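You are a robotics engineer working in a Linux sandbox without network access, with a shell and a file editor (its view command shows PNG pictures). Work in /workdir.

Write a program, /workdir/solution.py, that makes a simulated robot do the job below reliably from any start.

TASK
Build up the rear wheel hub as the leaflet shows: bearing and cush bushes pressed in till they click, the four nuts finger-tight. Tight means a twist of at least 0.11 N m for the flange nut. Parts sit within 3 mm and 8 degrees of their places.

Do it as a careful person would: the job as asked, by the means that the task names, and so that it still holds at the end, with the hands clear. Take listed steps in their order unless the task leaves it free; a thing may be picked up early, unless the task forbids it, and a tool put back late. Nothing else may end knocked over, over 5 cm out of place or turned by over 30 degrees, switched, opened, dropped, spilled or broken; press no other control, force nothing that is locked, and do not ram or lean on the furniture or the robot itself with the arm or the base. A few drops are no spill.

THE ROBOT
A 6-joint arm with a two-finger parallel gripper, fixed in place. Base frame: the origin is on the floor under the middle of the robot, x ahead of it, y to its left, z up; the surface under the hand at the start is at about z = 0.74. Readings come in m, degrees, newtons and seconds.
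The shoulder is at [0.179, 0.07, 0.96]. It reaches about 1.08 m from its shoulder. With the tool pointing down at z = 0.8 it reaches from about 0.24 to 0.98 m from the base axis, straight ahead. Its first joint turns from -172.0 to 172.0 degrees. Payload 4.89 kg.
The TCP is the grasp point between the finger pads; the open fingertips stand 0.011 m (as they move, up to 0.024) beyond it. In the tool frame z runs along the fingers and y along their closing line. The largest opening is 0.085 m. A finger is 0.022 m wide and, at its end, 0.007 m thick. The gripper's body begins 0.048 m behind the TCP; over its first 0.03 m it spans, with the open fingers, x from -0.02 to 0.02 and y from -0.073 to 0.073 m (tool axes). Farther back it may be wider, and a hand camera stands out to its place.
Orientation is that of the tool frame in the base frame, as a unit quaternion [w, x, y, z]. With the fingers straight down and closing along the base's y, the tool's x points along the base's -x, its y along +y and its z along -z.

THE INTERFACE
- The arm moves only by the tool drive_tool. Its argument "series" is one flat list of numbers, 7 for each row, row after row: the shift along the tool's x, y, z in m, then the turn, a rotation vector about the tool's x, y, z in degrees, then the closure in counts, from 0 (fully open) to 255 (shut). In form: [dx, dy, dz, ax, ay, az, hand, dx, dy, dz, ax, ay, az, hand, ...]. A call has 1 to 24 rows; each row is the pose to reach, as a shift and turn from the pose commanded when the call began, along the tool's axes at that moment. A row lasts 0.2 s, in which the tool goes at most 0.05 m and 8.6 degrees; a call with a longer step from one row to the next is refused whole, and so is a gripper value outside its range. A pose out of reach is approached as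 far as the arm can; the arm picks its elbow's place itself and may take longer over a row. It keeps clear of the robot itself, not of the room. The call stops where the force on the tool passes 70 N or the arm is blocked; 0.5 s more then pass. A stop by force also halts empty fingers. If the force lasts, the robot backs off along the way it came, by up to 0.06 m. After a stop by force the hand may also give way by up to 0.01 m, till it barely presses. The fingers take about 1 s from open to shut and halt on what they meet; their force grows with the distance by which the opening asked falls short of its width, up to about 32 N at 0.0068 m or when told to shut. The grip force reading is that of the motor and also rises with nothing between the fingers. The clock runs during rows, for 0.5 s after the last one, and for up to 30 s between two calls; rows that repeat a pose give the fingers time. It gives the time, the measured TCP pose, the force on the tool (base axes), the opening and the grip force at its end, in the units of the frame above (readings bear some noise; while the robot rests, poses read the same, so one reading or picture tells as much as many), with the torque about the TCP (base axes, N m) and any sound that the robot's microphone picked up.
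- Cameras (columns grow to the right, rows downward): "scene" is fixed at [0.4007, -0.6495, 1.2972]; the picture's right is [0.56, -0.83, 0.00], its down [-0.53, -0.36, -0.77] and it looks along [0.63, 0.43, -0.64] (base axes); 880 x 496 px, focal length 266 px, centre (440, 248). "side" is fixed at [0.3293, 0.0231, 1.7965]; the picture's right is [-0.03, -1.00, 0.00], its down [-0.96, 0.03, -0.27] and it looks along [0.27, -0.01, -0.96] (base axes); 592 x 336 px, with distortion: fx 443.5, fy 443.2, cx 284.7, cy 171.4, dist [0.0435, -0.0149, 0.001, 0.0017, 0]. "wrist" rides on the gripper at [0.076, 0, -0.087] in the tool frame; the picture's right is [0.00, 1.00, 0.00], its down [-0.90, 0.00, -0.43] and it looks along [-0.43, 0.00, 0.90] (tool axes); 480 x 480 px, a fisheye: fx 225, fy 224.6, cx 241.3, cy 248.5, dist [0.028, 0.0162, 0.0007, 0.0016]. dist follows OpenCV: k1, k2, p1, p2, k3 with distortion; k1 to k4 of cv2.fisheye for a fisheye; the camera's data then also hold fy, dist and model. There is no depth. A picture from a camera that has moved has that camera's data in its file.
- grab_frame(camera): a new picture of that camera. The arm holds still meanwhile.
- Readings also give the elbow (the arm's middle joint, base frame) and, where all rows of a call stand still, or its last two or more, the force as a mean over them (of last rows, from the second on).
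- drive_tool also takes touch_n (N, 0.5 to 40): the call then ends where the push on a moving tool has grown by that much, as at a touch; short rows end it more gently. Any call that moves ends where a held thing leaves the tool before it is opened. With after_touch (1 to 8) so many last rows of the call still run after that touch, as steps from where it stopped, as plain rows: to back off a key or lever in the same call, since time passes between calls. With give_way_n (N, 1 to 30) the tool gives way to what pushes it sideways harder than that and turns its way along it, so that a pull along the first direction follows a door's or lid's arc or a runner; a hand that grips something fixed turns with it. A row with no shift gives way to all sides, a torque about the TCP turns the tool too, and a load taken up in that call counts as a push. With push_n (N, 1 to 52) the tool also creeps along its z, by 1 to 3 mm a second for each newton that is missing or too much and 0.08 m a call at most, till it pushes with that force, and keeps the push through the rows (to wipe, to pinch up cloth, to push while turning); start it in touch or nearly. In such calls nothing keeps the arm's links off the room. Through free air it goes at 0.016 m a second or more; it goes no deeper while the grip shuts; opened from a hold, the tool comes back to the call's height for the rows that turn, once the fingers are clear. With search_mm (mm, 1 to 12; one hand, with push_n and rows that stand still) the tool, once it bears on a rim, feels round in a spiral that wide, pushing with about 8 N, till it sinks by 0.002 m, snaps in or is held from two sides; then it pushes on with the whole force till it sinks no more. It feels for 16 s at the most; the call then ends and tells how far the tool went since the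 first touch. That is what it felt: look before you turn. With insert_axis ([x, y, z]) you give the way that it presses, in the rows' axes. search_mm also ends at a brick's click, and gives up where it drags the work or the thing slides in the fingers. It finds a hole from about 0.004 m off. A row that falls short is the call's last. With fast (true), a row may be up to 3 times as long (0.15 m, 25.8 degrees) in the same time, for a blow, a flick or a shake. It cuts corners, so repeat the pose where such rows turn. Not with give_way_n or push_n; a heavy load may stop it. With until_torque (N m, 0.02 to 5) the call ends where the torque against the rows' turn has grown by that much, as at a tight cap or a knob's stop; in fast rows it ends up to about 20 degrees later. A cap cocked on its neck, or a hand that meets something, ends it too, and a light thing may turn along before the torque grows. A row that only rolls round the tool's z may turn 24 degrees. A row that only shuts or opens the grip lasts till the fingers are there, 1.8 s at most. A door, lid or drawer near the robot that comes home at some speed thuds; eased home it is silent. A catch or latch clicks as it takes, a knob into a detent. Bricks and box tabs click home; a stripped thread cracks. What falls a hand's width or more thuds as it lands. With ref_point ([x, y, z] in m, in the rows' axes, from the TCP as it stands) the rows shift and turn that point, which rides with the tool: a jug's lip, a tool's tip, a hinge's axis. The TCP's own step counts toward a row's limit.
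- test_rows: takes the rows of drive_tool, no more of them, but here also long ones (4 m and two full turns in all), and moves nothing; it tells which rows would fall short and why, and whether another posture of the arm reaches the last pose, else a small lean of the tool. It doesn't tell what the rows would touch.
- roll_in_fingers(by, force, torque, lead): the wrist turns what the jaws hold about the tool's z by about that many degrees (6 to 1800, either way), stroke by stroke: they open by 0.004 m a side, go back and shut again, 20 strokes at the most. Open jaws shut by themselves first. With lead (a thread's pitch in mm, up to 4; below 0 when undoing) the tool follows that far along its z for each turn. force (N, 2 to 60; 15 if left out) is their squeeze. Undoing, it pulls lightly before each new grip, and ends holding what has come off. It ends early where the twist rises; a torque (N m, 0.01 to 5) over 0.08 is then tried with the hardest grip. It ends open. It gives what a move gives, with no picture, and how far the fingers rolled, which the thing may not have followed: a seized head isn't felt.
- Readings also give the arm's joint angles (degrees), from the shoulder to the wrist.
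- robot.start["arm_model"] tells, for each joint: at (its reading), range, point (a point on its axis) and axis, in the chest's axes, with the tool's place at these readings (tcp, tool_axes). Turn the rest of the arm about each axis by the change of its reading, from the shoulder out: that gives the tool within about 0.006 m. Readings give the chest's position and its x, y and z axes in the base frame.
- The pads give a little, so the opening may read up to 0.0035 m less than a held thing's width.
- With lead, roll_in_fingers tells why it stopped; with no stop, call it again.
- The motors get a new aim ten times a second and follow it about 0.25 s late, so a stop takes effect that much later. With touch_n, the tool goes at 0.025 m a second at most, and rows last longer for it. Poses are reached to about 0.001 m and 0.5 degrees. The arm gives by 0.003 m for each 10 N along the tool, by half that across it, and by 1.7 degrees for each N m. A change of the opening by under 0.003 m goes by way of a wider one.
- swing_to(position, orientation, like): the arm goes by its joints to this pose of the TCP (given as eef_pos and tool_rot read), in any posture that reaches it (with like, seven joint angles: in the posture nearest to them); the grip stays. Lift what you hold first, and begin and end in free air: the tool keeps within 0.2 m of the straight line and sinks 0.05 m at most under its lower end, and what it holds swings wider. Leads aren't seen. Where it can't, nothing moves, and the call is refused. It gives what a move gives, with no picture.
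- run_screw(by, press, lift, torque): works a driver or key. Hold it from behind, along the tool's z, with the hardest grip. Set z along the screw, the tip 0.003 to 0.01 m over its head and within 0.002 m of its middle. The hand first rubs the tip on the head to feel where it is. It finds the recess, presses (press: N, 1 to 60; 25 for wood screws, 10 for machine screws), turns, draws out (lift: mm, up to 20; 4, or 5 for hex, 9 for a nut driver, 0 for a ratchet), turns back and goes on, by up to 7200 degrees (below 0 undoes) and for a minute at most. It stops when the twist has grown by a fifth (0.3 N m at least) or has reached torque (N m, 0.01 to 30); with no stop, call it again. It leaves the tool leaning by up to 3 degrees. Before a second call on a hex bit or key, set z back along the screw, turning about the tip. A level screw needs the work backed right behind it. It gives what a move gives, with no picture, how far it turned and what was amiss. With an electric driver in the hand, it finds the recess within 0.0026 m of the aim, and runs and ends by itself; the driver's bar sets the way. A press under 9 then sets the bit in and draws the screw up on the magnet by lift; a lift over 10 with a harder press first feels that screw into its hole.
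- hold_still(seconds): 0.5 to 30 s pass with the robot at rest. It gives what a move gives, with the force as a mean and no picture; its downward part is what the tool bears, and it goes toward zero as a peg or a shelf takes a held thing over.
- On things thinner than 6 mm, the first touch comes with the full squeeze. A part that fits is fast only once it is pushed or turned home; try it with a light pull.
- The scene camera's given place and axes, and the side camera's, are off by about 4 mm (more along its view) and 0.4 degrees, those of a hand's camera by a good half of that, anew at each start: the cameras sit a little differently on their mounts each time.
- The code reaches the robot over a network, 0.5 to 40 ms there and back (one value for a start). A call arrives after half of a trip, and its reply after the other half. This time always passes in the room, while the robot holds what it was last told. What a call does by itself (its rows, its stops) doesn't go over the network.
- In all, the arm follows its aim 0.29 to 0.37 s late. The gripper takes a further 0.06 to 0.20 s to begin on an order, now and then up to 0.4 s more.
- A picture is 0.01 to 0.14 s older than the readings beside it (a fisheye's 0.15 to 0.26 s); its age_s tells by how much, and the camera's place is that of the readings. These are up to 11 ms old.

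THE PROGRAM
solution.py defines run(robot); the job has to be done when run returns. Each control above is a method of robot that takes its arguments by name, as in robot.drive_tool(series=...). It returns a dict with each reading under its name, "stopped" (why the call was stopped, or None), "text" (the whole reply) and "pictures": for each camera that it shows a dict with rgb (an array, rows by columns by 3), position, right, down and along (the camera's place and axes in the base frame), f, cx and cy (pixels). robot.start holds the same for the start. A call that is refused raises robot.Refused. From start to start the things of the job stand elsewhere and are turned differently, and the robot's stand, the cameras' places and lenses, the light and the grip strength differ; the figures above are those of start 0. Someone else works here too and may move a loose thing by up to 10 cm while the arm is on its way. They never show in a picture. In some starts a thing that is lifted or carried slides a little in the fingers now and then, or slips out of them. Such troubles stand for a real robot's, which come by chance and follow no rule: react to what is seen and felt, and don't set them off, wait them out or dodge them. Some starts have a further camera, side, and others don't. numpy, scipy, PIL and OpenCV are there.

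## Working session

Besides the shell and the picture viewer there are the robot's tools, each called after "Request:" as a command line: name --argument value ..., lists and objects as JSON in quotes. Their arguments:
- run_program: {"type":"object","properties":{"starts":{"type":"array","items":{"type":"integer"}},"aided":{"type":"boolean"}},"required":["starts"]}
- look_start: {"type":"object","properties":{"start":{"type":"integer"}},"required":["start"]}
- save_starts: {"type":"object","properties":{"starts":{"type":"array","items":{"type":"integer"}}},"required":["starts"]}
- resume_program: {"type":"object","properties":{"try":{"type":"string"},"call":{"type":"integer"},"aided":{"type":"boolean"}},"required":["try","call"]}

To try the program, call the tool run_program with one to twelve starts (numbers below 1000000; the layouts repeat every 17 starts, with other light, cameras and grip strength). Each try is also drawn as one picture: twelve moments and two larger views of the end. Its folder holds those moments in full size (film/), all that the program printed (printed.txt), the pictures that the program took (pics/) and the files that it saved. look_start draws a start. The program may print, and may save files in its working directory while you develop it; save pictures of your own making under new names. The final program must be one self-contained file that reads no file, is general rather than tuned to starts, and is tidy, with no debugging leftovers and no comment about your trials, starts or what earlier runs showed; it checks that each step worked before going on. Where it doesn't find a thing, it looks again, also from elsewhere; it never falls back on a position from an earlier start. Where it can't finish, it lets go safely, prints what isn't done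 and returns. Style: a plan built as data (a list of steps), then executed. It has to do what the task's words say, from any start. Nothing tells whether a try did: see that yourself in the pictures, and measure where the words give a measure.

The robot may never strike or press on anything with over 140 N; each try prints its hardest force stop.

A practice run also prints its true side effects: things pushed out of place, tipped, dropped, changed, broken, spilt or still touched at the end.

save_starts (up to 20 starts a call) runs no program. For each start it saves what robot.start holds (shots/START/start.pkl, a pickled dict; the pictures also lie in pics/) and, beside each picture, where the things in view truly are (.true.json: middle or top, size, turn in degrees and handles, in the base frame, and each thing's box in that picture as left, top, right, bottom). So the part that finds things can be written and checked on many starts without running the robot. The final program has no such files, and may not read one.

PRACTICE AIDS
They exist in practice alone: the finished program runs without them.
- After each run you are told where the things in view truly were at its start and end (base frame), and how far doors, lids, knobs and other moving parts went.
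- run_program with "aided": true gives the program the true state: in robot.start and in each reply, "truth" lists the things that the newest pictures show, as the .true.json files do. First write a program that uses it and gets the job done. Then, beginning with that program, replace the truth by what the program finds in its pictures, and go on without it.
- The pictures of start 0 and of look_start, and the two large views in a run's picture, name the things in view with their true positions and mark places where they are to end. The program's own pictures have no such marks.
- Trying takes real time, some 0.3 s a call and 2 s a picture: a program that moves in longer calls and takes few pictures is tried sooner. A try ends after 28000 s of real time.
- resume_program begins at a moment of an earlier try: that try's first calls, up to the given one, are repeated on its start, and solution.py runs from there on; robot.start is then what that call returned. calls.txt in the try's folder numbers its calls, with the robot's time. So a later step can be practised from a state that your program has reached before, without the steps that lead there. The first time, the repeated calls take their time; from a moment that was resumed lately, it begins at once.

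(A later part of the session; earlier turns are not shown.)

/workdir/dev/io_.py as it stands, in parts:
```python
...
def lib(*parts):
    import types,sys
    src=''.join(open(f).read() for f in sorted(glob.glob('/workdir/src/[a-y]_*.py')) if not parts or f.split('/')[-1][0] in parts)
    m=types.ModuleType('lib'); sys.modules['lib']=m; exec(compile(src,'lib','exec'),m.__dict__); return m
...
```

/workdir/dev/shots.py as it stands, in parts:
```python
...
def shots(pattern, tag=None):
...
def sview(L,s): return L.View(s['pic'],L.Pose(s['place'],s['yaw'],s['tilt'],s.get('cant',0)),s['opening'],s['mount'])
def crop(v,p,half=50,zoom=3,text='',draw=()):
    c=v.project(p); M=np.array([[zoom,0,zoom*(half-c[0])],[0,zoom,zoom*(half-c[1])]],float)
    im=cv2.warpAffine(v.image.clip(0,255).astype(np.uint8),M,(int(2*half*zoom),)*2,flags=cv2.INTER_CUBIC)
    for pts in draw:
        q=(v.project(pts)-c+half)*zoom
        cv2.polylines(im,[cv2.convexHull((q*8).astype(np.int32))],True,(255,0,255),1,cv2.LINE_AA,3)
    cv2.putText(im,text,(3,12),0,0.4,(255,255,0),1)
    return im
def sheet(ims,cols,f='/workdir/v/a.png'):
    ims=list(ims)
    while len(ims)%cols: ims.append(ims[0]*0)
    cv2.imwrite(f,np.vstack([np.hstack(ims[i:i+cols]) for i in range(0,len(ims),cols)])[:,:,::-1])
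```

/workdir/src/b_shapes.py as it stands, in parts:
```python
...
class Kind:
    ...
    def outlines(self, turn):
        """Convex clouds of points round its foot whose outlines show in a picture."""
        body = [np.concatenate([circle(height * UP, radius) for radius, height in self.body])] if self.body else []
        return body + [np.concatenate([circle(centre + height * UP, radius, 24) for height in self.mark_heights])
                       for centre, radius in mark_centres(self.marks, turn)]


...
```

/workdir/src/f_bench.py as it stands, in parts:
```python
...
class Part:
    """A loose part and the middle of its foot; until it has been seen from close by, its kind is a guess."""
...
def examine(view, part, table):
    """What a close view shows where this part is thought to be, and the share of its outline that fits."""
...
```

Request:
run_program --starts '[78,79]' --aided true

```text
start 78: the program ran to its end; ended at 991 s after 533 calls; force stops 0; side effects: none; picture: runs/027_start78/film.png
truly, at the start (base frame, m): distance tube middle [0.519, -0.534, 0.762], turned 45.0 degrees; sprocket carrier middle [0.358, -0.861, 0.761], turned -120.0 degrees; bright drive sprocket middle [0.662, -0.496, 0.757], turned -135.0 degrees; axle collar middle [0.108, -0.867, 0.75], turned -174.0 degrees; wheel bearing middle [0.241, -0.736, 0.746], turned 20.0 degrees; cush bush middle [0.469, -0.787, 0.752], turned -83.0 degrees; cush bush middle [0.253, -0.65, 0.752], turned 136.0 degrees; cush bush middle [0.4, -0.503, 0.752], turned -43.0 degrees; cush bush middle [0.335, -0.701, 0.752], turned -165.0 degrees; flange nut middle [0.596, -0.668, 0.746], turned -128.0 degrees; flange nut middle [0.57, -0.713, 0.746], turned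 29.0 degrees; flange nut middle [0.745, -0.585, 0.746], turned -107.0 degrees; flange nut middle [0.802, -0.655, 0.746], turned 100.0 degrees
truly, at the end (base frame, m): distance tube middle [0.453, -0.622, 0.793], turned -28.0 degrees; sprocket carrier middle [0.453, -0.622, 0.833], turned -136.0 degrees; bright drive sprocket middle [0.452, -0.622, 0.841], turned -136.0 degrees; axle collar middle [0.108, -0.867, 0.75], turned -174.0 degrees; wheel bearing middle [0.453, -0.622, 0.822], turned 26.0 degrees; cush bush middle [0.479, -0.596, 0.818], turned -80.0 degrees; cush bush middle [0.426, -0.648, 0.818], turned 141.0 degrees; cush bush middle [0.479, -0.648, 0.818], turned -44.0 degrees; cush bush middle [0.427, -0.596, 0.818], turned 164.0 degrees; flange nut middle [0.41, -0.622, 0.85], turned -115.0 degrees; flange nut middle [0.496, -0.623, 0.85], turned 51.0 degrees; flange nut middle [0.453, -0.579, 0.85], turned -123.0 degrees; flange nut middle [0.846, -0.686, 0.746], turned 103.0 degrees; sprocket board middle [0.662, -0.496, 0.747], turned -135.0 degrees; hub leaflet middle [0.633, -0.843, 0.873], turned -136.0 degrees
distance tube: the distance tube has slid in the fingers
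sprocket carrier: the sprocket carrier has slid in the fingers
flange nut 3: the fingers missed the flange nut
flange nut 3: the hand cannot get at the flange nut
flange nut 4: the hand cannot get at the axle collar
flange nut 4: the hand cannot get at the flange nut
flange nut 4: the hand cannot get at the flange nut
flange nut 4: the hand cannot get at the axle collar
flange nut 4: the hand cannot get at the flange nut
flange nut 4: drive_tool was refused: row 1 steps farther than a row can; nothing moved
flange nut 4: the hand cannot get at the axle collar
flange nut 4: drive_tool was refused: row 1 steps farther than a row can; nothing moved
Stopped at flange nut 4: too many tries have failed. Not done: flange nut 4, bushes home under the nuts, axle collar, bushes home at the end.

start 79: the program ran to its end; ended at 370 s after 186 calls; force stops 0; side effects: none; picture: runs/027_start79/film.png
truly, at the start (base frame, m): distance tube middle [0.746, 0.387, 0.762], turned -171.0 degrees; sprocket carrier middle [0.939, 0.215, 0.761], turned -50.0 degrees; bright drive sprocket middle [0.517, 0.397, 0.757], turned -34.0 degrees; axle collar middle [0.777, 0.243, 0.75], turned -64.0 degrees; wheel bearing middle [1.089, 0.239, 0.746], turned -37.0 degrees; cush bush middle [0.688, 0.092, 0.752], turned 174.0 degrees; cush bush middle [0.811, 0.068, 0.752], turned -157.0 degrees; cush bush middle [0.799, 0.417, 0.752], turned 126.0 degrees; cush bush middle [0.796, 0.345, 0.752], turned -89.0 degrees; flange nut middle [0.418, 0.492, 0.746], turned -19.0 degrees; flange nut middle [0.699, 0.74, 0.746], turned 118.0 degrees; flange nut middle [0.587, 0.671, 0.746], turned 7.0 degrees; flange nut middle [0.573, 0.226, 0.746], turned -38.0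 degrees; sprocket board middle [0.517, 0.397, 0.747], turned -34.0 degrees
truly, at the end (base frame, m): distance tube middle [0.746, 0.387, 0.762], turned -171.0 degrees; sprocket carrier middle [0.939, 0.215, 0.761], turned -50.0 degrees; bright drive sprocket middle [0.517, 0.397, 0.757], turned -34.0 degrees; axle collar middle [0.777, 0.243, 0.75], turned -64.0 degrees; wheel bearing middle [1.089, 0.239, 0.746], turned -37.0 degrees; cush bush middle [0.688, 0.092, 0.752], turned 174.0 degrees; cush bush middle [0.811, 0.068, 0.752], turned -157.0 degrees; cush bush middle [0.799, 0.417, 0.752], turned 126.0 degrees; cush bush middle [0.796, 0.345, 0.752], turned -89.0 degrees; flange nut middle [0.418, 0.492, 0.746], turned -19.0 degrees; flange nut middle [0.699, 0.74, 0.746], turned 118.0 degrees; flange nut middle [0.587, 0.671, 0.746], turned 7.0 degrees; flange nut middle [0.573, 0.226, 0.746], turned -38.0 degrees; sprocket board middle [0.517, 0.397, 0.747], turned -34.0 degrees; hub leaflet middle [0.941, 0.464, 0.873], turned -46.0 degrees
distance tube: the distance tube is not where it was seen
distance tube: the distance tube is not where it was seen
distance tube: the distance tube is not where it was seen
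distance tube: the distance tube is not where it was seen
distance tube: the distance tube is not where it was seen
distance tube: the cush bush is not where it was seen
distance tube: the distance tube is not where it was seen
distance tube: the distance tube is not where it was seen
Stopped at distance tube: too many tries have failed. Not done: distance tube, bearing, cush bush 1, cush bush 2, cush bush 3, cush bush 4, sprocket carrier, sprocket, flange nut 1, flange nut 2, flange nut 3, flange nut 4, bushes home under the nuts, axle collar, bushes home at the end.
```

```bash
cd /workdir && grep -E 'bore|slide|PRINT|heard|drag|stop:' runs/027_start78/log.txt | awk '{$1="";print}' | cut -c1-150 | sed 's/#[0-9]* //' | tr '\n' ';' | cut -c1-3500; echo; sed -n '/lowered flange nut 1/,/lowered flange nut 2/p' runs/027_start78/log.txt | cut -c1-130;  sed -n '/lowered flange nut 3/,$p' runs/027_start78/log.txt | grep -v -E 'stroke|regrip' | cut -c1-160; grep inspect runs/027_start79/log.txt | cut -c1-150
```

```text
 bore -0.0007; slide 0.0011; distance tube: the distance tube has slid in the fingers; bore -0.0003; slide 0.0002; bore 0.0008; slide -0.0001; snap at 155.8; bore 0.0; slide -0.0002; snap at 182.5; bore 0.0002; slide -0.0002; slide -0.0003; snap at 217.8; bore 0.0003; slide 0.0007; snap at 244.2; bore -0.0002; slide -0.0002; snap at 270.0; bore -0.001; slide 0.0014; sprocket carrier: the sprocket carrier has slid in the fingers; bore -0.0006; slide 0.0004; bore -0.0003; slide 0.0002; bore 0.0002; slide -0.0006; pop, pop at 380.8; snap, snap at 387.8; pop, pop, pop at 391.0; snap at 392.6; snap, pop, snap at 401.1; pop at 420.3; snap at 421.9; pop, snap at 427.2; snap at 431.8; stopped in row 22: the torque grew by the amount asked; the commanded pose is now the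 meas at 452.2 [495.9, -622.6, 874.3]; bore -0.0002; slide -0.0005; pop at 500.8; pop, snap at 507.3; snap at 529.7; stopped in row 8: the torque grew by the amount asked; the commanded pose is now the measu at 544.6 [409.2, -622.4, 875.0]; flange nut 3: the fingers missed the flange nut; flange nut 3: the hand cannot get at the flange nut; bore 0.0001; slide -0.0003; pop, pop at 709.3; stopped in row 10: the torque grew by the amount asked; the commanded pose is now the meas at 709.3 [452.8, -579.7, 873.8]; flange nut 4: the hand cannot get at the axle collar; flange nut 4: the hand cannot get at the flange nut; flange nut 4: the hand cannot get at the flange nut; flange nut 4: the hand cannot get at the axle collar; flange nut 4: the hand cannot get at the flange nut; flange nut 4: drive_tool was refused: row 1 steps farther than a row can; nothing moved; flange nut 4: the hand cannot get at the axle collar; flange nut 4: drive_tool was refused: row 1 steps farther than a row can; nothing moved; Stopped at flange nut 4: too many tries have failed. Not done: flange nut 4, bushes home under the nuts, axle collar, bushes home at the end.;

  379 #247 lowered flange nut 1 reached 23.5 off [-0.3, 0.5] F [-1.0, -0.4, -2.7]
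      heard pop, pop at 380.8
  381 #248 stroke 180 [-0.2, 0.5, 52.3] lean [-2.2, 5.2] F [-2.3, 1.3, 1.5] T [0.03, 0.05, -0.02] op 0.0144 
      heard snap, snap at 387.8
  388 #251 regrip 0.0149 14.7
      heard pop, pop, pop at 391.0
  391 #252 stroke 480 [-0.4, 0.5, 52.6] lean [2.6, 1.1] F [-3.7, 3.9, 2.0] T [0.09, 0.14, 0.06] op 0.0129 
      heard snap at 392.6
  398 #255 regrip 0.0128 8.3
      heard snap, pop, snap at 401.1
  401 #256 stroke 780 [0.3, -0.8, 51.0] lean [4.5, 0.3] F [1.8, 0.9, 1.9] T [0.05, -0.05, -0.04] op 0.0128 
  407 #259 regrip 0.0128 7.9
  410 #260 stroke 1081 [0.3, -0.7, 50.1] lean [3.4, 2.9] F [-0.2, 1.3, 4.6] T [0.04, -0.03, 0.01] op 0.0132 
  417 #263 regrip 0.0126 8.3
      heard pop at 420.3
  420 #264 stroke 1381 [-0.1, -0.1, 49.1] lean [-5.5, 2.3] F [-3.5, 0.2, 2.4] T [-0.01, 0.06, 0.0] op 0.0133 
      heard snap at 421.9
      heard pop, snap at 427.2
  427 #267 regrip 0.0128 8.1
  430 #268 stroke 1681 [0.5, -0.4, 48.2] lean [-2.6, -1.1] F [-1.4, -2.4, 1.3] T [-0.1, -0.01, 0.03] op 0.0128 
      heard snap at 431.8
  437 #271 regrip 0.0127 8.4
  440 #272 stroke 1982 [-0.1, -0.0, 47.3] lean [1.8, -0.8] F [-0.6, -1.4, 0.1] T [-0.05, 0.01, 0.03] op 0.0133 
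  446 #275 regrip 0.0128 39.6
  447 #276 stroke 2050 [0.3, -0.3, 46.5] lean [-0.3, 4.0] F [-3.8, 2.3, 2.0] T [-0.01, 0.03, 0.02] op 0.0128 
      stop: stopped in row 22: the torque grew by the amount asked; the commanded pose is now the meas at 452.2 [495.9, -622.6, 87
  452 #277 stroke 2156 [-0.1, -0.2, 46.5] lean [0.2, 2.8] F [0.5, -0.1, 0.4] T [0.0, -0.05, -0.17] op 0.0128 STOP
  458 #281 inspect flange nut -> flange nut 1.0 yaw/tilt -70 0 0 at [ 0.5961 -0.6678] turn 0.0 | true flange nut [0.1, 0.2] -128.0
  463 #286 bore -0.0002
  463 #286 took flange nut opening 0.0148 foot [-0.0, -0.0, 30.1] off [-0.6, -0.4, 0.4] yaw/tilt -70.0 0
  467 #289 slide -0.0005
  467 #289 inhand opening 0.0148 true-thought [-0.3, -0.5, 0.1] turn -0.0 tilt 1
  470 #291 lowered flange nut 2 reached 23.4 off [-0.0, 0.4] F [-0.7, 0.3, -1.2]
  637 #374 lowered flange nut 3 reached 23.3 off [0.0, -0.2] F [-0.2, -0.3, -0.4]
      heard pop, pop at 709.3
      stop: stopped in row 10: the torque grew by the amount asked; the commanded pose is now the meas at 709.3 [452.8, -579.7, 873.8]
PRINT flange nut 4: the hand cannot get at the axle collar
  712 #407 trouble clicks 3 []
  736 #422 survey hub [ 0.453  -0.6223  0.8278] -45.05 ['llar', 'ring', 'ring', ' nut']
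  750 #424 inspect axle collar -> axle collar 0.92 yaw/tilt -130 0 0 at [ 0.1076 -0.8671] turn 0.0 | true axle collar [-0.4, -0.1] -174.0 0
PRINT flange nut 4: the hand cannot get at the flange nut
  750 #424 trouble clicks 3 []
  775 #439 survey hub [ 0.453  -0.6223  0.8278] -45.05 ['llar', 'ring', 'ring', ' nut']
  789 #441 inspect axle collar -> axle collar 0.92 yaw/tilt -130 0 0 at [ 0.108  -0.8667] turn 0.0 | true axle collar [-0.0, 0.3] -174.0 0
PRINT flange nut 4: the hand cannot get at the flange nut
  789 #441 trouble clicks 3 []
  813 #456 survey hub [ 0.453  -0.6223  0.8278] -45.05 ['llar', 'ring', 'ring', 'llar']
  828 #458 inspect axle collar -> axle collar 0.92 yaw/tilt -130 0 0 at [ 0.1081 -0.8669] turn 0.0 | true axle collar [0.1, 0.1] -174.0 0
PRINT flange nut 4: the hand cannot get at the axle collar
  828 #458 trouble clicks 3 []
  852 #473 survey hub [ 0.453  -0.6223  0.8278] -45.05 ['llar', 'ring', 'ring', 'llar', ' nut']
  867 #475 inspect axle collar -> axle collar 0.92 yaw/tilt -130 0 0 at [ 0.108  -0.8672] turn 0.0 | true axle collar [-0.0, -0.2] -174.0 0
PRINT flange nut 4: the hand cannot get at the flange nut
  867 #475 trouble clicks 3 []
  891 #490 survey hub [ 0.453  -0.6223  0.8278] -45.05 ['llar', 'ring', 'ring', 'llar', 'llar', ' nut']
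  905 #492 inspect axle collar -> axle collar 0.92 yaw/tilt -130 0 0 at [ 0.108  -0.8668] turn 0.0 | true axle collar [0.0, 0.2] -174.0 0
PRINT flange nut 4: drive_tool was refused: row 1 steps farther than a row can; nothing moved
  909 #493 trouble clicks 3 []
  931 #508 survey hub [ 0.453  -0.6223  0.8278] -45.05 ['llar', 'ring', 'ring', 'llar']
  944 #510 inspect axle collar -> axle collar 0.97 yaw/tilt -130 0 0 at [ 0.108  -0.8667] turn 0.0 | true axle collar [0.0, 0.3] -174.0 0
PRINT flange nut 4: the hand cannot get at the axle collar
  944 #510 trouble clicks 3 []
  968 #525 survey hub [ 0.453  -0.6223  0.8278] -45.05 ['llar', 'ring', 'ring', ' nut', ' nut']
  983 #527 inspect axle collar -> axle collar 0.95 yaw/tilt -130 0 0 at [ 0.1078 -0.8668] turn 0.0 | true axle collar [-0.2, 0.2] -174.0 0
PRINT flange nut 4: drive_tool was refused: row 1 steps farther than a row can; nothing moved
  987 #528 trouble clicks 3 []
PRINT Stopped at flange nut 4: too many tries have failed. Not done: flange nut 4, bushes home under the nuts, axle collar, bushes home at the end.
  991 #530 end clicks 3 [('llar', [0.108, -0.867, 0.75], 0), (' nut', [0.846, -0.686, 0.746], 0)]
   82 #48 inspect distance tube -> cush bush 0.41 yaw/tilt -120 0 0 at [0.7434 0.3865] turn 0.0 | true distance tube [-2.6, -0.5] -171.0 0
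  121 #66 inspect distance tube -> distance tube 0.57 yaw/tilt 60 0 0 at [0.746  0.3857] turn 0.0 | true distance tube [0.0, -1.3] -171.0 0
  155 #83 inspect distance tube -> distance tube 0.44 yaw/tilt -130 0 0 at [0.7473 0.3842] turn 0.0 | true distance tube [1.3, -2.8] -171.0 0
  194 #101 inspect distance tube -> distance tube 0.6 yaw/tilt 60 0 0 at [0.7457 0.3853] turn 0.0 | true distance tube [-0.3, -1.7] -171.0 0
  228 #118 inspect cush bush -> cush bush 0.95 yaw/tilt 50 0 0 at [0.799  0.4165] turn 0.0 | true cush bush [0.0, -0.5] 126.0 0
  236 #121 inspect distance tube -> cush bush 0.43 yaw/tilt -120 0 0 at [0.7435 0.3871] turn 0.0 | true distance tube [-2.5, 0.1] -171.0 0
  273 #139 inspect cush bush -> cush bush 1.0 yaw/tilt 50 0 0 at [0.7987 0.4167] turn 0.0 | true cush bush [-0.3, -0.3] 126.0 0
  280 #141 inspect cush bush -> cush bush 0.57 yaw/tilt -7 10 11 at [0.7947 0.3442] turn 0.0 | true cush bush [-1.3, -0.8] -89.0 0
  315 #158 inspect cush bush -> cush bush 0.98 yaw/tilt 50 0 0 at [0.7986 0.4166] turn 0.0 | true cush bush [-0.4, -0.4] 126.0 0
  318 #160 inspect distance tube -> distance tube 0.6 yaw/tilt 50 0 0 at [0.7462 0.3864] turn 0.0 | true distance tube [0.2, -0.6] -171.0 0
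  352 #177 inspect cush bush -> cush bush 0.95 yaw/tilt 50 0 0 at [0.7983 0.4166] turn 0.0 | true cush bush [-0.7, -0.4] 126.0 0
  356 #179 inspect cush bush -> cush bush 1.0 yaw/tilt 50 0 0 at [0.688  0.0918] turn 0.0 | true cush bush [-0.0, -0.2] 174.0 0
  363 #182 inspect distance tube -> cush bush 0.32 yaw/tilt -110 0 0 at [0.741  0.3862] turn 0.0 | true distance tube [-5.0, -0.8] -171.0 0
```

```bash
cd /workdir && cat > dev/t8.py <<'E'
from io_ import *; from shots import *
L=lib()
K={k.name:k for k in (*L.SMALL_KINDS,L.CARRIER,L.SPROCKET)}
ims=[]
for s in shots('027_start79','inspect')[:7]:
    v=sview(L,s); p,sup=L.examine(v,L.Part(K[s['kind']],s['foot']),s['top'][2]-0.088)
    ims.append(crop(v,s['foot']+[0,0,0.022],50,2,'%s %s %.2f'%(s['run'][-2:],p and p.kind.name,sup),[o+p.foot for o in p.kind.outlines(0)] if p else []))
for s in shots('027_start78','inspect')[-7:]:
    v=sview(L,s); ims.append(crop(v,s['foot'],100,1,s['kind']))
sheet(ims,7)
E
cd dev && python3 t8.py
```

```text
(no output)
```

View /workdir/v/a.png

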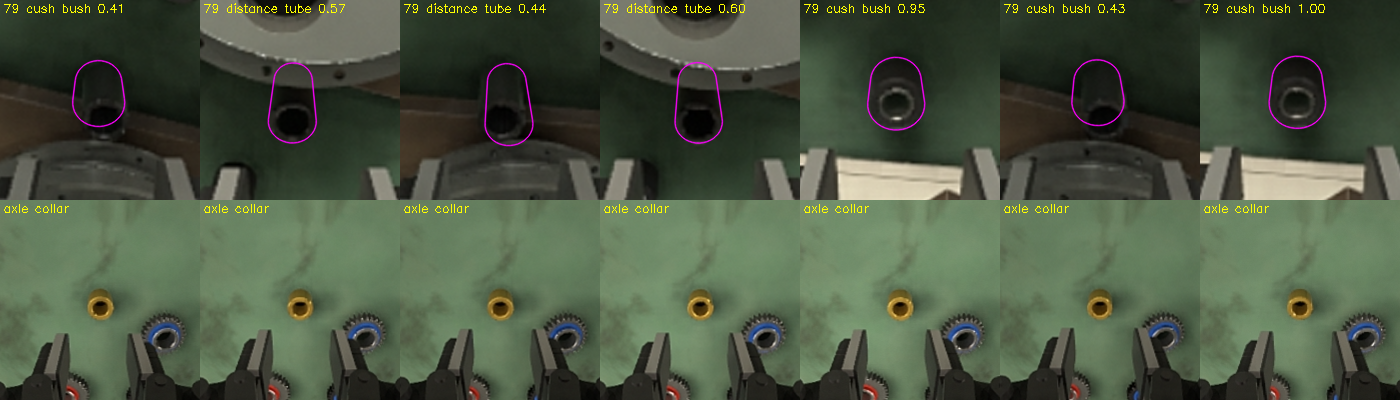

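```bash
cd /workdir && ls . dev src && wc -l src/* && cat dev/build.sh && cat src/a_head* src/b_shapes* src/c_view*
```

```text
.:
dev
pics
runs
shots
show_start.py
solution.py
src
start0
v

dev:
base.py
base2.py
build.sh
collect.py
ed.py
fix0.npy
fix0b.npy
io_.py
log.py
m1.py
m2.py
res.py
sheet.py
shots.py
src_v1
t1.py
t10.py
t11.py
t2.py
t3.py
t4.py
t5.py
t6.py
t7.py
t8.py
t9.py
vis0.py
x1.py
x_res.py

src:
a_head.py
b_shapes.py
c_view.py
d_arm.py
e_hub.py
f_bench.py
g_job.py
h_steps.py
   42 src/a_head.py
  121 src/b_shapes.py
  195 src/c_view.py
  112 src/d_arm.py
   67 src/e_hub.py
  211 src/f_bench.py
  258 src/g_job.py
  201 src/h_steps.py
 1207 total
#!/bin/bash
cd /workdir
if [ "$1" = final ]; then cat src/[a-z]_*.py | grep -v '^ *LOG(' > solution.py; else cat src/[a-z]_*.py dev/log.py $1 > solution.py; fi
python3 -c "import solution" && wc -l solution.py
"""Builds up the rear wheel hub as its leaflet shows. Lengths are in m, angles in degrees."""
import math
from dataclasses import dataclass, replace
from functools import cached_property, partial
from typing import Callable

import cv2
import numpy as np
from scipy import ndimage
from scipy.optimize import least_squares
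from scipy.spatial.transform import Rotation

UP = np.array([0.0, 0.0, 1.0])


def heading(degrees):
    """The level unit vector that points this way."""
    return np.array([math.cos(math.radians(degrees)), math.sin(math.radians(degrees)), 0.0])


def bearing_of(vector):
    return math.degrees(math.atan2(vector[1], vector[0]))


def wrap(angle, period=360.0):
    return (angle + period / 2) % period - period / 2


def at_height(point, z):
    return np.array([point[0], point[1], z])


def apart(a, b):
    """The level distance between two points."""
    return math.hypot(a[0] - b[0], a[1] - b[1])


def ring(count, start=0.0):
    """Level unit vectors, evenly spread round a circle."""
    turn = np.radians(start) + np.arange(count) * 2 * np.pi / count
    return np.stack([np.cos(turn), np.sin(turn), 0 * turn], -1)


# ---------------------------------------------------------------- the parts and the hand


HUB_HEIGHT, BORE_DEPTH, PLATE_HALF, PLATE_HEIGHT, BOARD_HEIGHT, NOMINAL_TABLE = 0.088, 0.012, 0.08, 0.02, 0.014, 0.74
POCKET_RING, STUD_RING, THREAD_PITCH = 0.037, 0.043, 0.00125

# Round marks as (radius of their ring, own radius, turn of the ring); a ring has four marks, or one in the middle.
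HUB_HOLES = ((0.0, 0.01865, 0), (POCKET_RING, 0.01115, 0))
SPROCKET_HOLES = ((0.0, 0.0223, 0), (0.049, 0.0112, 0), (STUD_RING, 0.0044, 45))


def circle(centre, radius, count=40):
    return centre + radius * ring(count)


def mark_centres(marks, turn):
    """(centre, radius) of each mark of a pattern."""
    return [(spread * way, radius) for spread, radius, start in marks for way in ring(4 if spread else 1, turn + start)]


@dataclass(frozen=True)
class Kind:
    """A kind of part, as it stands on its foot."""
    name: str
    colour: str
    radius: float
    height: float
    bore: float           # the radius at which the hole in its top shows
    width: float          # between the pads
    depth: float          # of the fingertips under its top
    body: tuple = ()      # (radius, height) of the circles that make its outline
    marks: tuple = ()     # what else shows, and at which heights
    mark_heights: tuple = ()
    aside: float = 0.0    # of the grip from its middle, along the closing line
    square: bool = False  # whether its turn matters, up to a quarter

    def outlines(self, turn):
        """Convex clouds of points round its foot whose outlines show in a picture."""
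        body = [np.concatenate([circle(height * UP, radius) for radius, height in self.body])] if self.body else []
        return body + [np.concatenate([circle(centre + height * UP, radius, 24) for height in self.mark_heights])
                       for centre, radius in mark_centres(self.marks, turn)]


TUBE = Kind("distance tube", "black", 0.009, 0.045, 0.0065, 0.018, 0.014, ((0.009, 0), (0.009, 0.045)))
BEARING = Kind("bearing", "blue", 0.0185, 0.012, 0.0064, 0.037, 0.0065, ((0.0185, 0), (0.0185, 0.012)))
BUSH = Kind("cush bush", "black", 0.011, 0.024, 0.0052, 0.022, 0.012, ((0.011, 0), (0.011, 0.024)))
NUT = Kind("flange nut", "brass", 0.009, 0.012, 0.0041, 0.015, 0.0065, ((0.009, 0), (0.009, 0.002), (0.0078, 0.012)))
COLLAR = Kind("axle collar", "brass", 0.01, 0.02, 0.0067, 0.02, 0.009, ((0.01, 0), (0.01, 0.02)))
CARRIER = Kind("sprocket carrier", "black", 0.054, 0.0375, 0.0118, 0.044, 0.0095, ((0.054, 0.018), (0.054, 0.026)),
               ((STUD_RING, 0.004, 45),), (0.026, 0.0415), square=True)
CARRIER_DISC = replace(CARRIER, marks=())
SPROCKET = Kind("sprocket", "bright", 0.073, 0.006, 0.0223, 0.0528, 0.007, (), SPROCKET_HOLES, (0.006,), aside=0.0457, square=True)
SMALL_KINDS = (TUBE, BEARING, BUSH, NUT, COLLAR)


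CAMERA_PLACE = np.array([0.076, 0, -0.087])


def fingertip(opening):
    """How far the fingertips stand beyond the TCP."""
    return math.sqrt(0.057 ** 2 - (opening / 2 - 0.006) ** 2) - 0.03275


def hand_pieces(opening):
    """The hand as convex clouds of points in the tool frame: the fingers first, then the rest."""
    def piece(near, far):
        """From one rectangle (x from, x to, y from, y to, z) to another."""
        slices = np.linspace(near, far, 2 + int(abs(far[4] - near[4]) / 0.01))
        return np.array([(x, y, z) for x0, x1, y0, y1, z in slices
                         for x in np.linspace(x0, x1, 5) for y in np.linspace(y0, y1, 2 + int((y1 - y0) / 0.008))])

    tip, pad, elbow = fingertip(opening), opening / 2, 0.064 + 0.1 * opening
    finger = [piece((-0.011, 0.011, pad, pad + 0.0075, tip), (-0.012, 0.012, pad, pad + 0.013, tip - 0.036)),
              piece((-0.015, 0.015, pad, pad + 0.029, tip - 0.036), (-0.02, 0.02, 0.01, elbow, -0.058))]
    return finger + [points * [1, -1, 1] for points in finger] + [
        piece((-0.02, 0.02, -0.03, 0.03, -0.048), (-0.02, 0.02, -elbow, elbow, -0.058)),
        piece((-0.02, 0.02, -elbow, elbow, -0.058), (-0.02, 0.02, -elbow, elbow, -0.088)),
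        piece((-0.059, -0.02, -0.02, 0.02, -0.076), (-0.059, -0.02, -0.02, 0.02, -0.115)),
        piece((0.062, 0.092, -0.017, 0.017, -0.076), (0.04, 0.1, -0.017, 0.017, -0.1)),
        np.concatenate([circle(z * UP, 0.04, 24) for z in np.linspace(-0.088, -0.19, 6)]),
        np.concatenate([circle(z * UP, 0.06, 24) for z in np.linspace(-0.2, -0.3, 5)])]


@dataclass
class Pose:
    """A pose of the TCP. yaw is the heading from the camera to the fingers; tilt leans the fingers that way, cant to its left."""
    place: np.ndarray
    yaw: float
    tilt: float = 0.0
    cant: float = 0.0

    @classmethod
    def leaning(cls, place, yaw, way, lean):
        """The pose whose fingers lean by so much toward the heading way."""
        ahead, left, down = math.sin(math.radians(lean)) * heading(way - yaw) + math.cos(math.radians(lean)) * UP
        return cls(place, yaw, math.degrees(math.atan2(ahead, down)), math.degrees(math.asin(left)))

    @property
    def angles(self):
        return np.array([self.yaw, self.tilt, self.cant])

    @cached_property
    def axes(self):
        return Rotation.from_euler("ZYX", self.angles * [1, -1, 1], degrees=True).as_matrix() * [-1, 1, -1]

    def shifted(self, by):
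        return replace(self, place=self.place + by)

    def backed_off(self, by):
        return self.shifted(-by * self.axes[:, 2])

    def to_room(self, points):
        return self.place + points @ self.axes.T

    def way_to(self, goal, step, turn):
        """Poses on the straight way to the goal, at most this step and turn apart."""
        shift, swing = goal.place - self.place, goal.angles - self.angles
        arc = math.hypot(swing[1], abs(swing[0]) + abs(swing[2]))
        count = max(1, math.ceil(np.linalg.norm(shift) / step), math.ceil(arc / turn))
        return [Pose(self.place + shift * part, *(self.angles + swing * part)) for part in np.arange(1, count + 1) / count]

# ---------------------------------------------------------------- seeing


class View:
    """A picture of the wrist's fisheye camera; mount is the error of its given place (shift, rotation vector)."""

    def __init__(self, picture, pose, opening, mount):
        self.image = picture["rgb"].astype(np.float32)
        u, _, vt = np.linalg.svd(np.array([picture["right"], picture["down"], picture["along"]], float).T)
        self.given = np.array(picture["position"], float), u @ vt
        self.focal = np.array([picture["f"], picture["fy"]])
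        self.centre = np.array([picture["cx"], picture["cy"]])
        self.dist = picture["dist"]
        self.pose = pose
        self.correct(mount)
        self.clear = self._clear_of_hand(opening)

    def correct(self, mount):
        place, axes = self.given
        self.place = place + axes @ mount[:3]
        self.axes = axes @ Rotation.from_rotvec(mount[3:]).as_matrix()

    def _clear_of_hand(self, opening):
        clear = np.zeros(self.image.shape[:2], np.uint8)
        cv2.circle(clear, tuple(int(c) for c in self.centre), 236, 1, -1)
        for points in hand_pieces(opening)[:6]:
            cv2.fillConvexPoly(clear, cv2.convexHull(self.project(self.pose.to_room(points)).astype(np.int32)), 0)
        return cv2.erode(clear, np.ones((7, 7))).astype(np.float32)

    @cached_property
    def tint(self):
        """The logarithms of red and of blue over green, less those of the green table."""
        colour = np.log(cv2.GaussianBlur(self.image, (0, 0), 0.6) + 6)
        tint = colour[..., ::2] - colour[..., 1:2]
        table = (tint.sum(-1) < -0.3) & (tint[..., 0] < 0) & (self.clear > 0)
        return tint - (np.median(tint[table], 0) if table.any() else -0.22)

    @cached_property
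    def shade(self):
        """Brightness as a share of that of the table nearby."""
        table = (np.linalg.norm(self.tint, axis=-1) < 0.09) * self.clear
        green = self.image[..., 1]
        level = np.full_like(green, np.sum(green * table) / (np.sum(table) + 1))
        for size, least in ((30, 0.0), (8, 0.5)):
            weight = table * (green > least * level)
            level = (cv2.GaussianBlur(green * weight, (0, 0), size) + 0.01 * level) / (cv2.GaussianBlur(weight, (0, 0), size) + 0.01)
        return green / (level + 1)

    @cached_property
    def cover(self):
        """How far each pixel shows something else than the green table, from 0 to 1."""
        return np.clip(np.maximum((np.linalg.norm(self.tint, axis=-1) - 0.06) / 0.2, (0.85 - self.shade) / 0.5), 0, 1).astype(np.float32)

    def _stretch(self, angle):
        a, k = angle * angle, self.dist
        return 1 + a * (k[0] + a * (k[1] + a * (k[2] + a * k[3])))

    def project(self, points):
        local = (np.asarray(points, float) - self.place) @ self.axes
        aside = np.hypot(local[..., 0], local[..., 1]) + 1e-12
        angle = np.arctan2(aside, local[..., 2])
        return local[..., :2] * (angle * self._stretch(angle) / aside)[..., None] * self.focal + self.centre

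    def sample(self, image, points):
        """The values of one of this view's images at points in the room."""
        return values_at(image, self.project(points))

    def shows(self, points):
        return self.sample(self.clear, points) > 0.99


def values_at(image, pixels):
    grid = pixels.astype(np.float32).reshape(-1, pixels.shape[-2], 2)
    values = cv2.remap(image.astype(np.float32, copy=False), grid[..., 0], grid[..., 1], cv2.INTER_CUBIC)
    return values.reshape(pixels.shape[:-1] + image.shape[2:])


class Grid:
    """A level, square raster whose rows follow each other along the heading."""

    def __init__(self, centre, half, cell, turn=0.0):
        self.centre, self.cell, self.half = at_height(centre, 0), cell, round(half / cell)
        self.axes = np.array([heading(turn), heading(turn + 90)])
        self.shape = (2 * self.half + 1,) * 2

    def point(self, index, z):
        return self.centre + (np.asarray(index) - self.half) * self.cell @ self.axes + z * UP

    def points(self, z):
        return self.point(np.moveaxis(np.indices(self.shape), 0, -1), z)

    def cells(self, points):
        index = np.rint((points - self.centre) @ self.axes.T / self.cell).astype(int) + self.half
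        return tuple(np.moveaxis(np.clip(index, 0, 2 * self.half), -1, 0))


def match_holes(views, image_of, grid, z, holes, radius, turns):
    """Where a disc with these holes best matches the views: its middle, its turn and the likeness, up to 1."""
    points, local = grid.points(z), Grid((0, 0), radius, grid.cell, bearing_of(grid.axes[0])).points(0)
    disc = (np.linalg.norm(local, axis=-1) < radius).astype(np.float32)
    disc /= disc.sum()
    patterns = []
    for turn in turns:
        pattern = np.all([np.linalg.norm(local - centre, axis=-1) > size for centre, size in mark_centres(holes, turn)], 0)
        pattern = pattern - np.sum(pattern * disc)
        patterns.append((pattern * disc / np.sqrt(np.sum(pattern ** 2 * disc))).astype(np.float32))
    likeness = []
    for view in views:
        flat = view.sample(image_of(view), points)
        spread = np.sqrt(np.maximum(cv2.filter2D(flat * flat, -1, disc) - cv2.filter2D(flat, -1, disc) ** 2, 0) + 0.003)
        weight = (cv2.filter2D(view.shows(points).astype(np.float32), -1, disc) > 0.85) / spread
        likeness.append([cv2.filter2D(flat, -1, pattern) * weight for pattern in patterns])
    if len(views) > 1:
        likeness = np.sort(ndimage.maximum_filter(np.array(likeness), size=(1, 1, 3, 3)), 0)[-2:]
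    likeness = np.mean(likeness, 0)
    best = np.unravel_index(likeness.argmax(), likeness.shape)
    return grid.point(best[1:], z), turns[best[0]], likeness[best]


def brightness(view):
    return np.log(view.image.mean(-1) + 10)


def greyness(view):
    return -2 * np.linalg.norm(view.tint - (0.23, 0.17), axis=-1)


class Outline:
    """Evenly spread marks on the outline of a convex cloud of pixels, which follow the cloud as it moves."""

    def __init__(self, pixels):
        corners = cv2.convexHull(pixels.astype(np.float32), returnPoints=False).ravel()
        following = np.roll(corners, -1)
        sides = pixels[following] - pixels[corners]
        lengths = np.linalg.norm(sides, axis=1) + 1e-9
        ends = np.cumsum(lengths)
        marks = np.linspace(0, ends[-1], int(np.clip(ends[-1] / 2.5, 12, 64)), endpoint=False) + 1e-6
        side = np.searchsorted(ends, marks)
        self.first, self.second = corners[side], following[side]
        self.part = (1 - (ends[side] - marks) / lengths[side])[:, None]
        self.normals = sides[side] @ [[0, -1], [1, 0]] / lengths[side, None]
        self.normals *= np.sign(np.sum(self.normals * (self.marks(pixels) - pixels.mean(0))))

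    def marks(self, pixels):
        return pixels[self.first] * (1 - self.part) + pixels[self.second] * self.part

    def edges(self, view, pixels, reach, against_table):
        """The strongest edge within reach of each mark, and whether there is one; None where the hand is in the way."""
        offsets = np.arange(-reach - 1.5, reach + 1.6, 0.25)
        marks = self.marks(pixels)
        lines = marks[:, None] + offsets[:, None] * self.normals[:, None]
        if against_table:
            slope = -ndimage.gaussian_filter1d(values_at(view.cover, lines), 3, axis=1, order=1) * 4
        else:
            colours = np.sqrt(values_at(view.image, lines).clip(0)) / 4
            slope = np.linalg.norm(ndimage.gaussian_filter1d(colours, 2.5, axis=1, order=1), axis=2) * 4
        each, best = np.arange(len(marks)), slope[:, 6:-6].argmax(1) + 6
        before, peak, after = (slope[each, best + shift] for shift in (-1, 0, 1))
        offset = offsets[best] + 0.125 * (before - after) / np.minimum(before - 2 * peak + after, -1e-9)
        seen = values_at(view.clear, marks) > 0.99
        return marks + offset[:, None] * self.normals, seen & (peak >= np.maximum(before, after)) & (peak > 0.06), seen


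@dataclass
class Fit:
    values: np.ndarray
    support: float    # the share of the outline in view that lies on an edge


def fit_outlines(views, clouds, guess, scale, reaches, against_table=0):
    """Fits values, whose likely errors are scale, so that the outlines of clouds(view, values), in pixels, lie on edges.

    There is one round for each reach; so many first rounds as against_table says count only edges against the table.
    """
    guess, scale = np.array(guess, float), np.array(scale, float)
    steps = np.zeros(len(guess))
    for count, reach in enumerate(reaches):
        found = []
        for view in views:
            outlines = [(Outline(pixels), pixels) for pixels in clouds(view, guess + steps * scale)]
            found.append([(outline, *outline.edges(view, pixels, reach, count < against_table)) for outline, pixels in outlines])

        def misfit(trial):
            return np.concatenate([np.sum((outline.marks(pixels) - edges) * outline.normals, 1)[good]
                                   for view, sets in zip(views, found)
                                   for pixels, (outline, edges, good, _) in zip(clouds(view, guess + trial * scale), sets)]
                                  + [0.05 * trial])

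        solved = least_squares(misfit, steps, loss="soft_l1", f_scale=0.25, max_nfev=8)
        steps = solved.x
    misses = np.abs(solved.fun[:-len(guess)])
    in_view = sum(seen.sum() for sets in found for *_, seen in sets)
    return Fit(guess + steps * scale, np.sum(misses < 0.65 * reaches[-1]) / max(in_view, 8))
```

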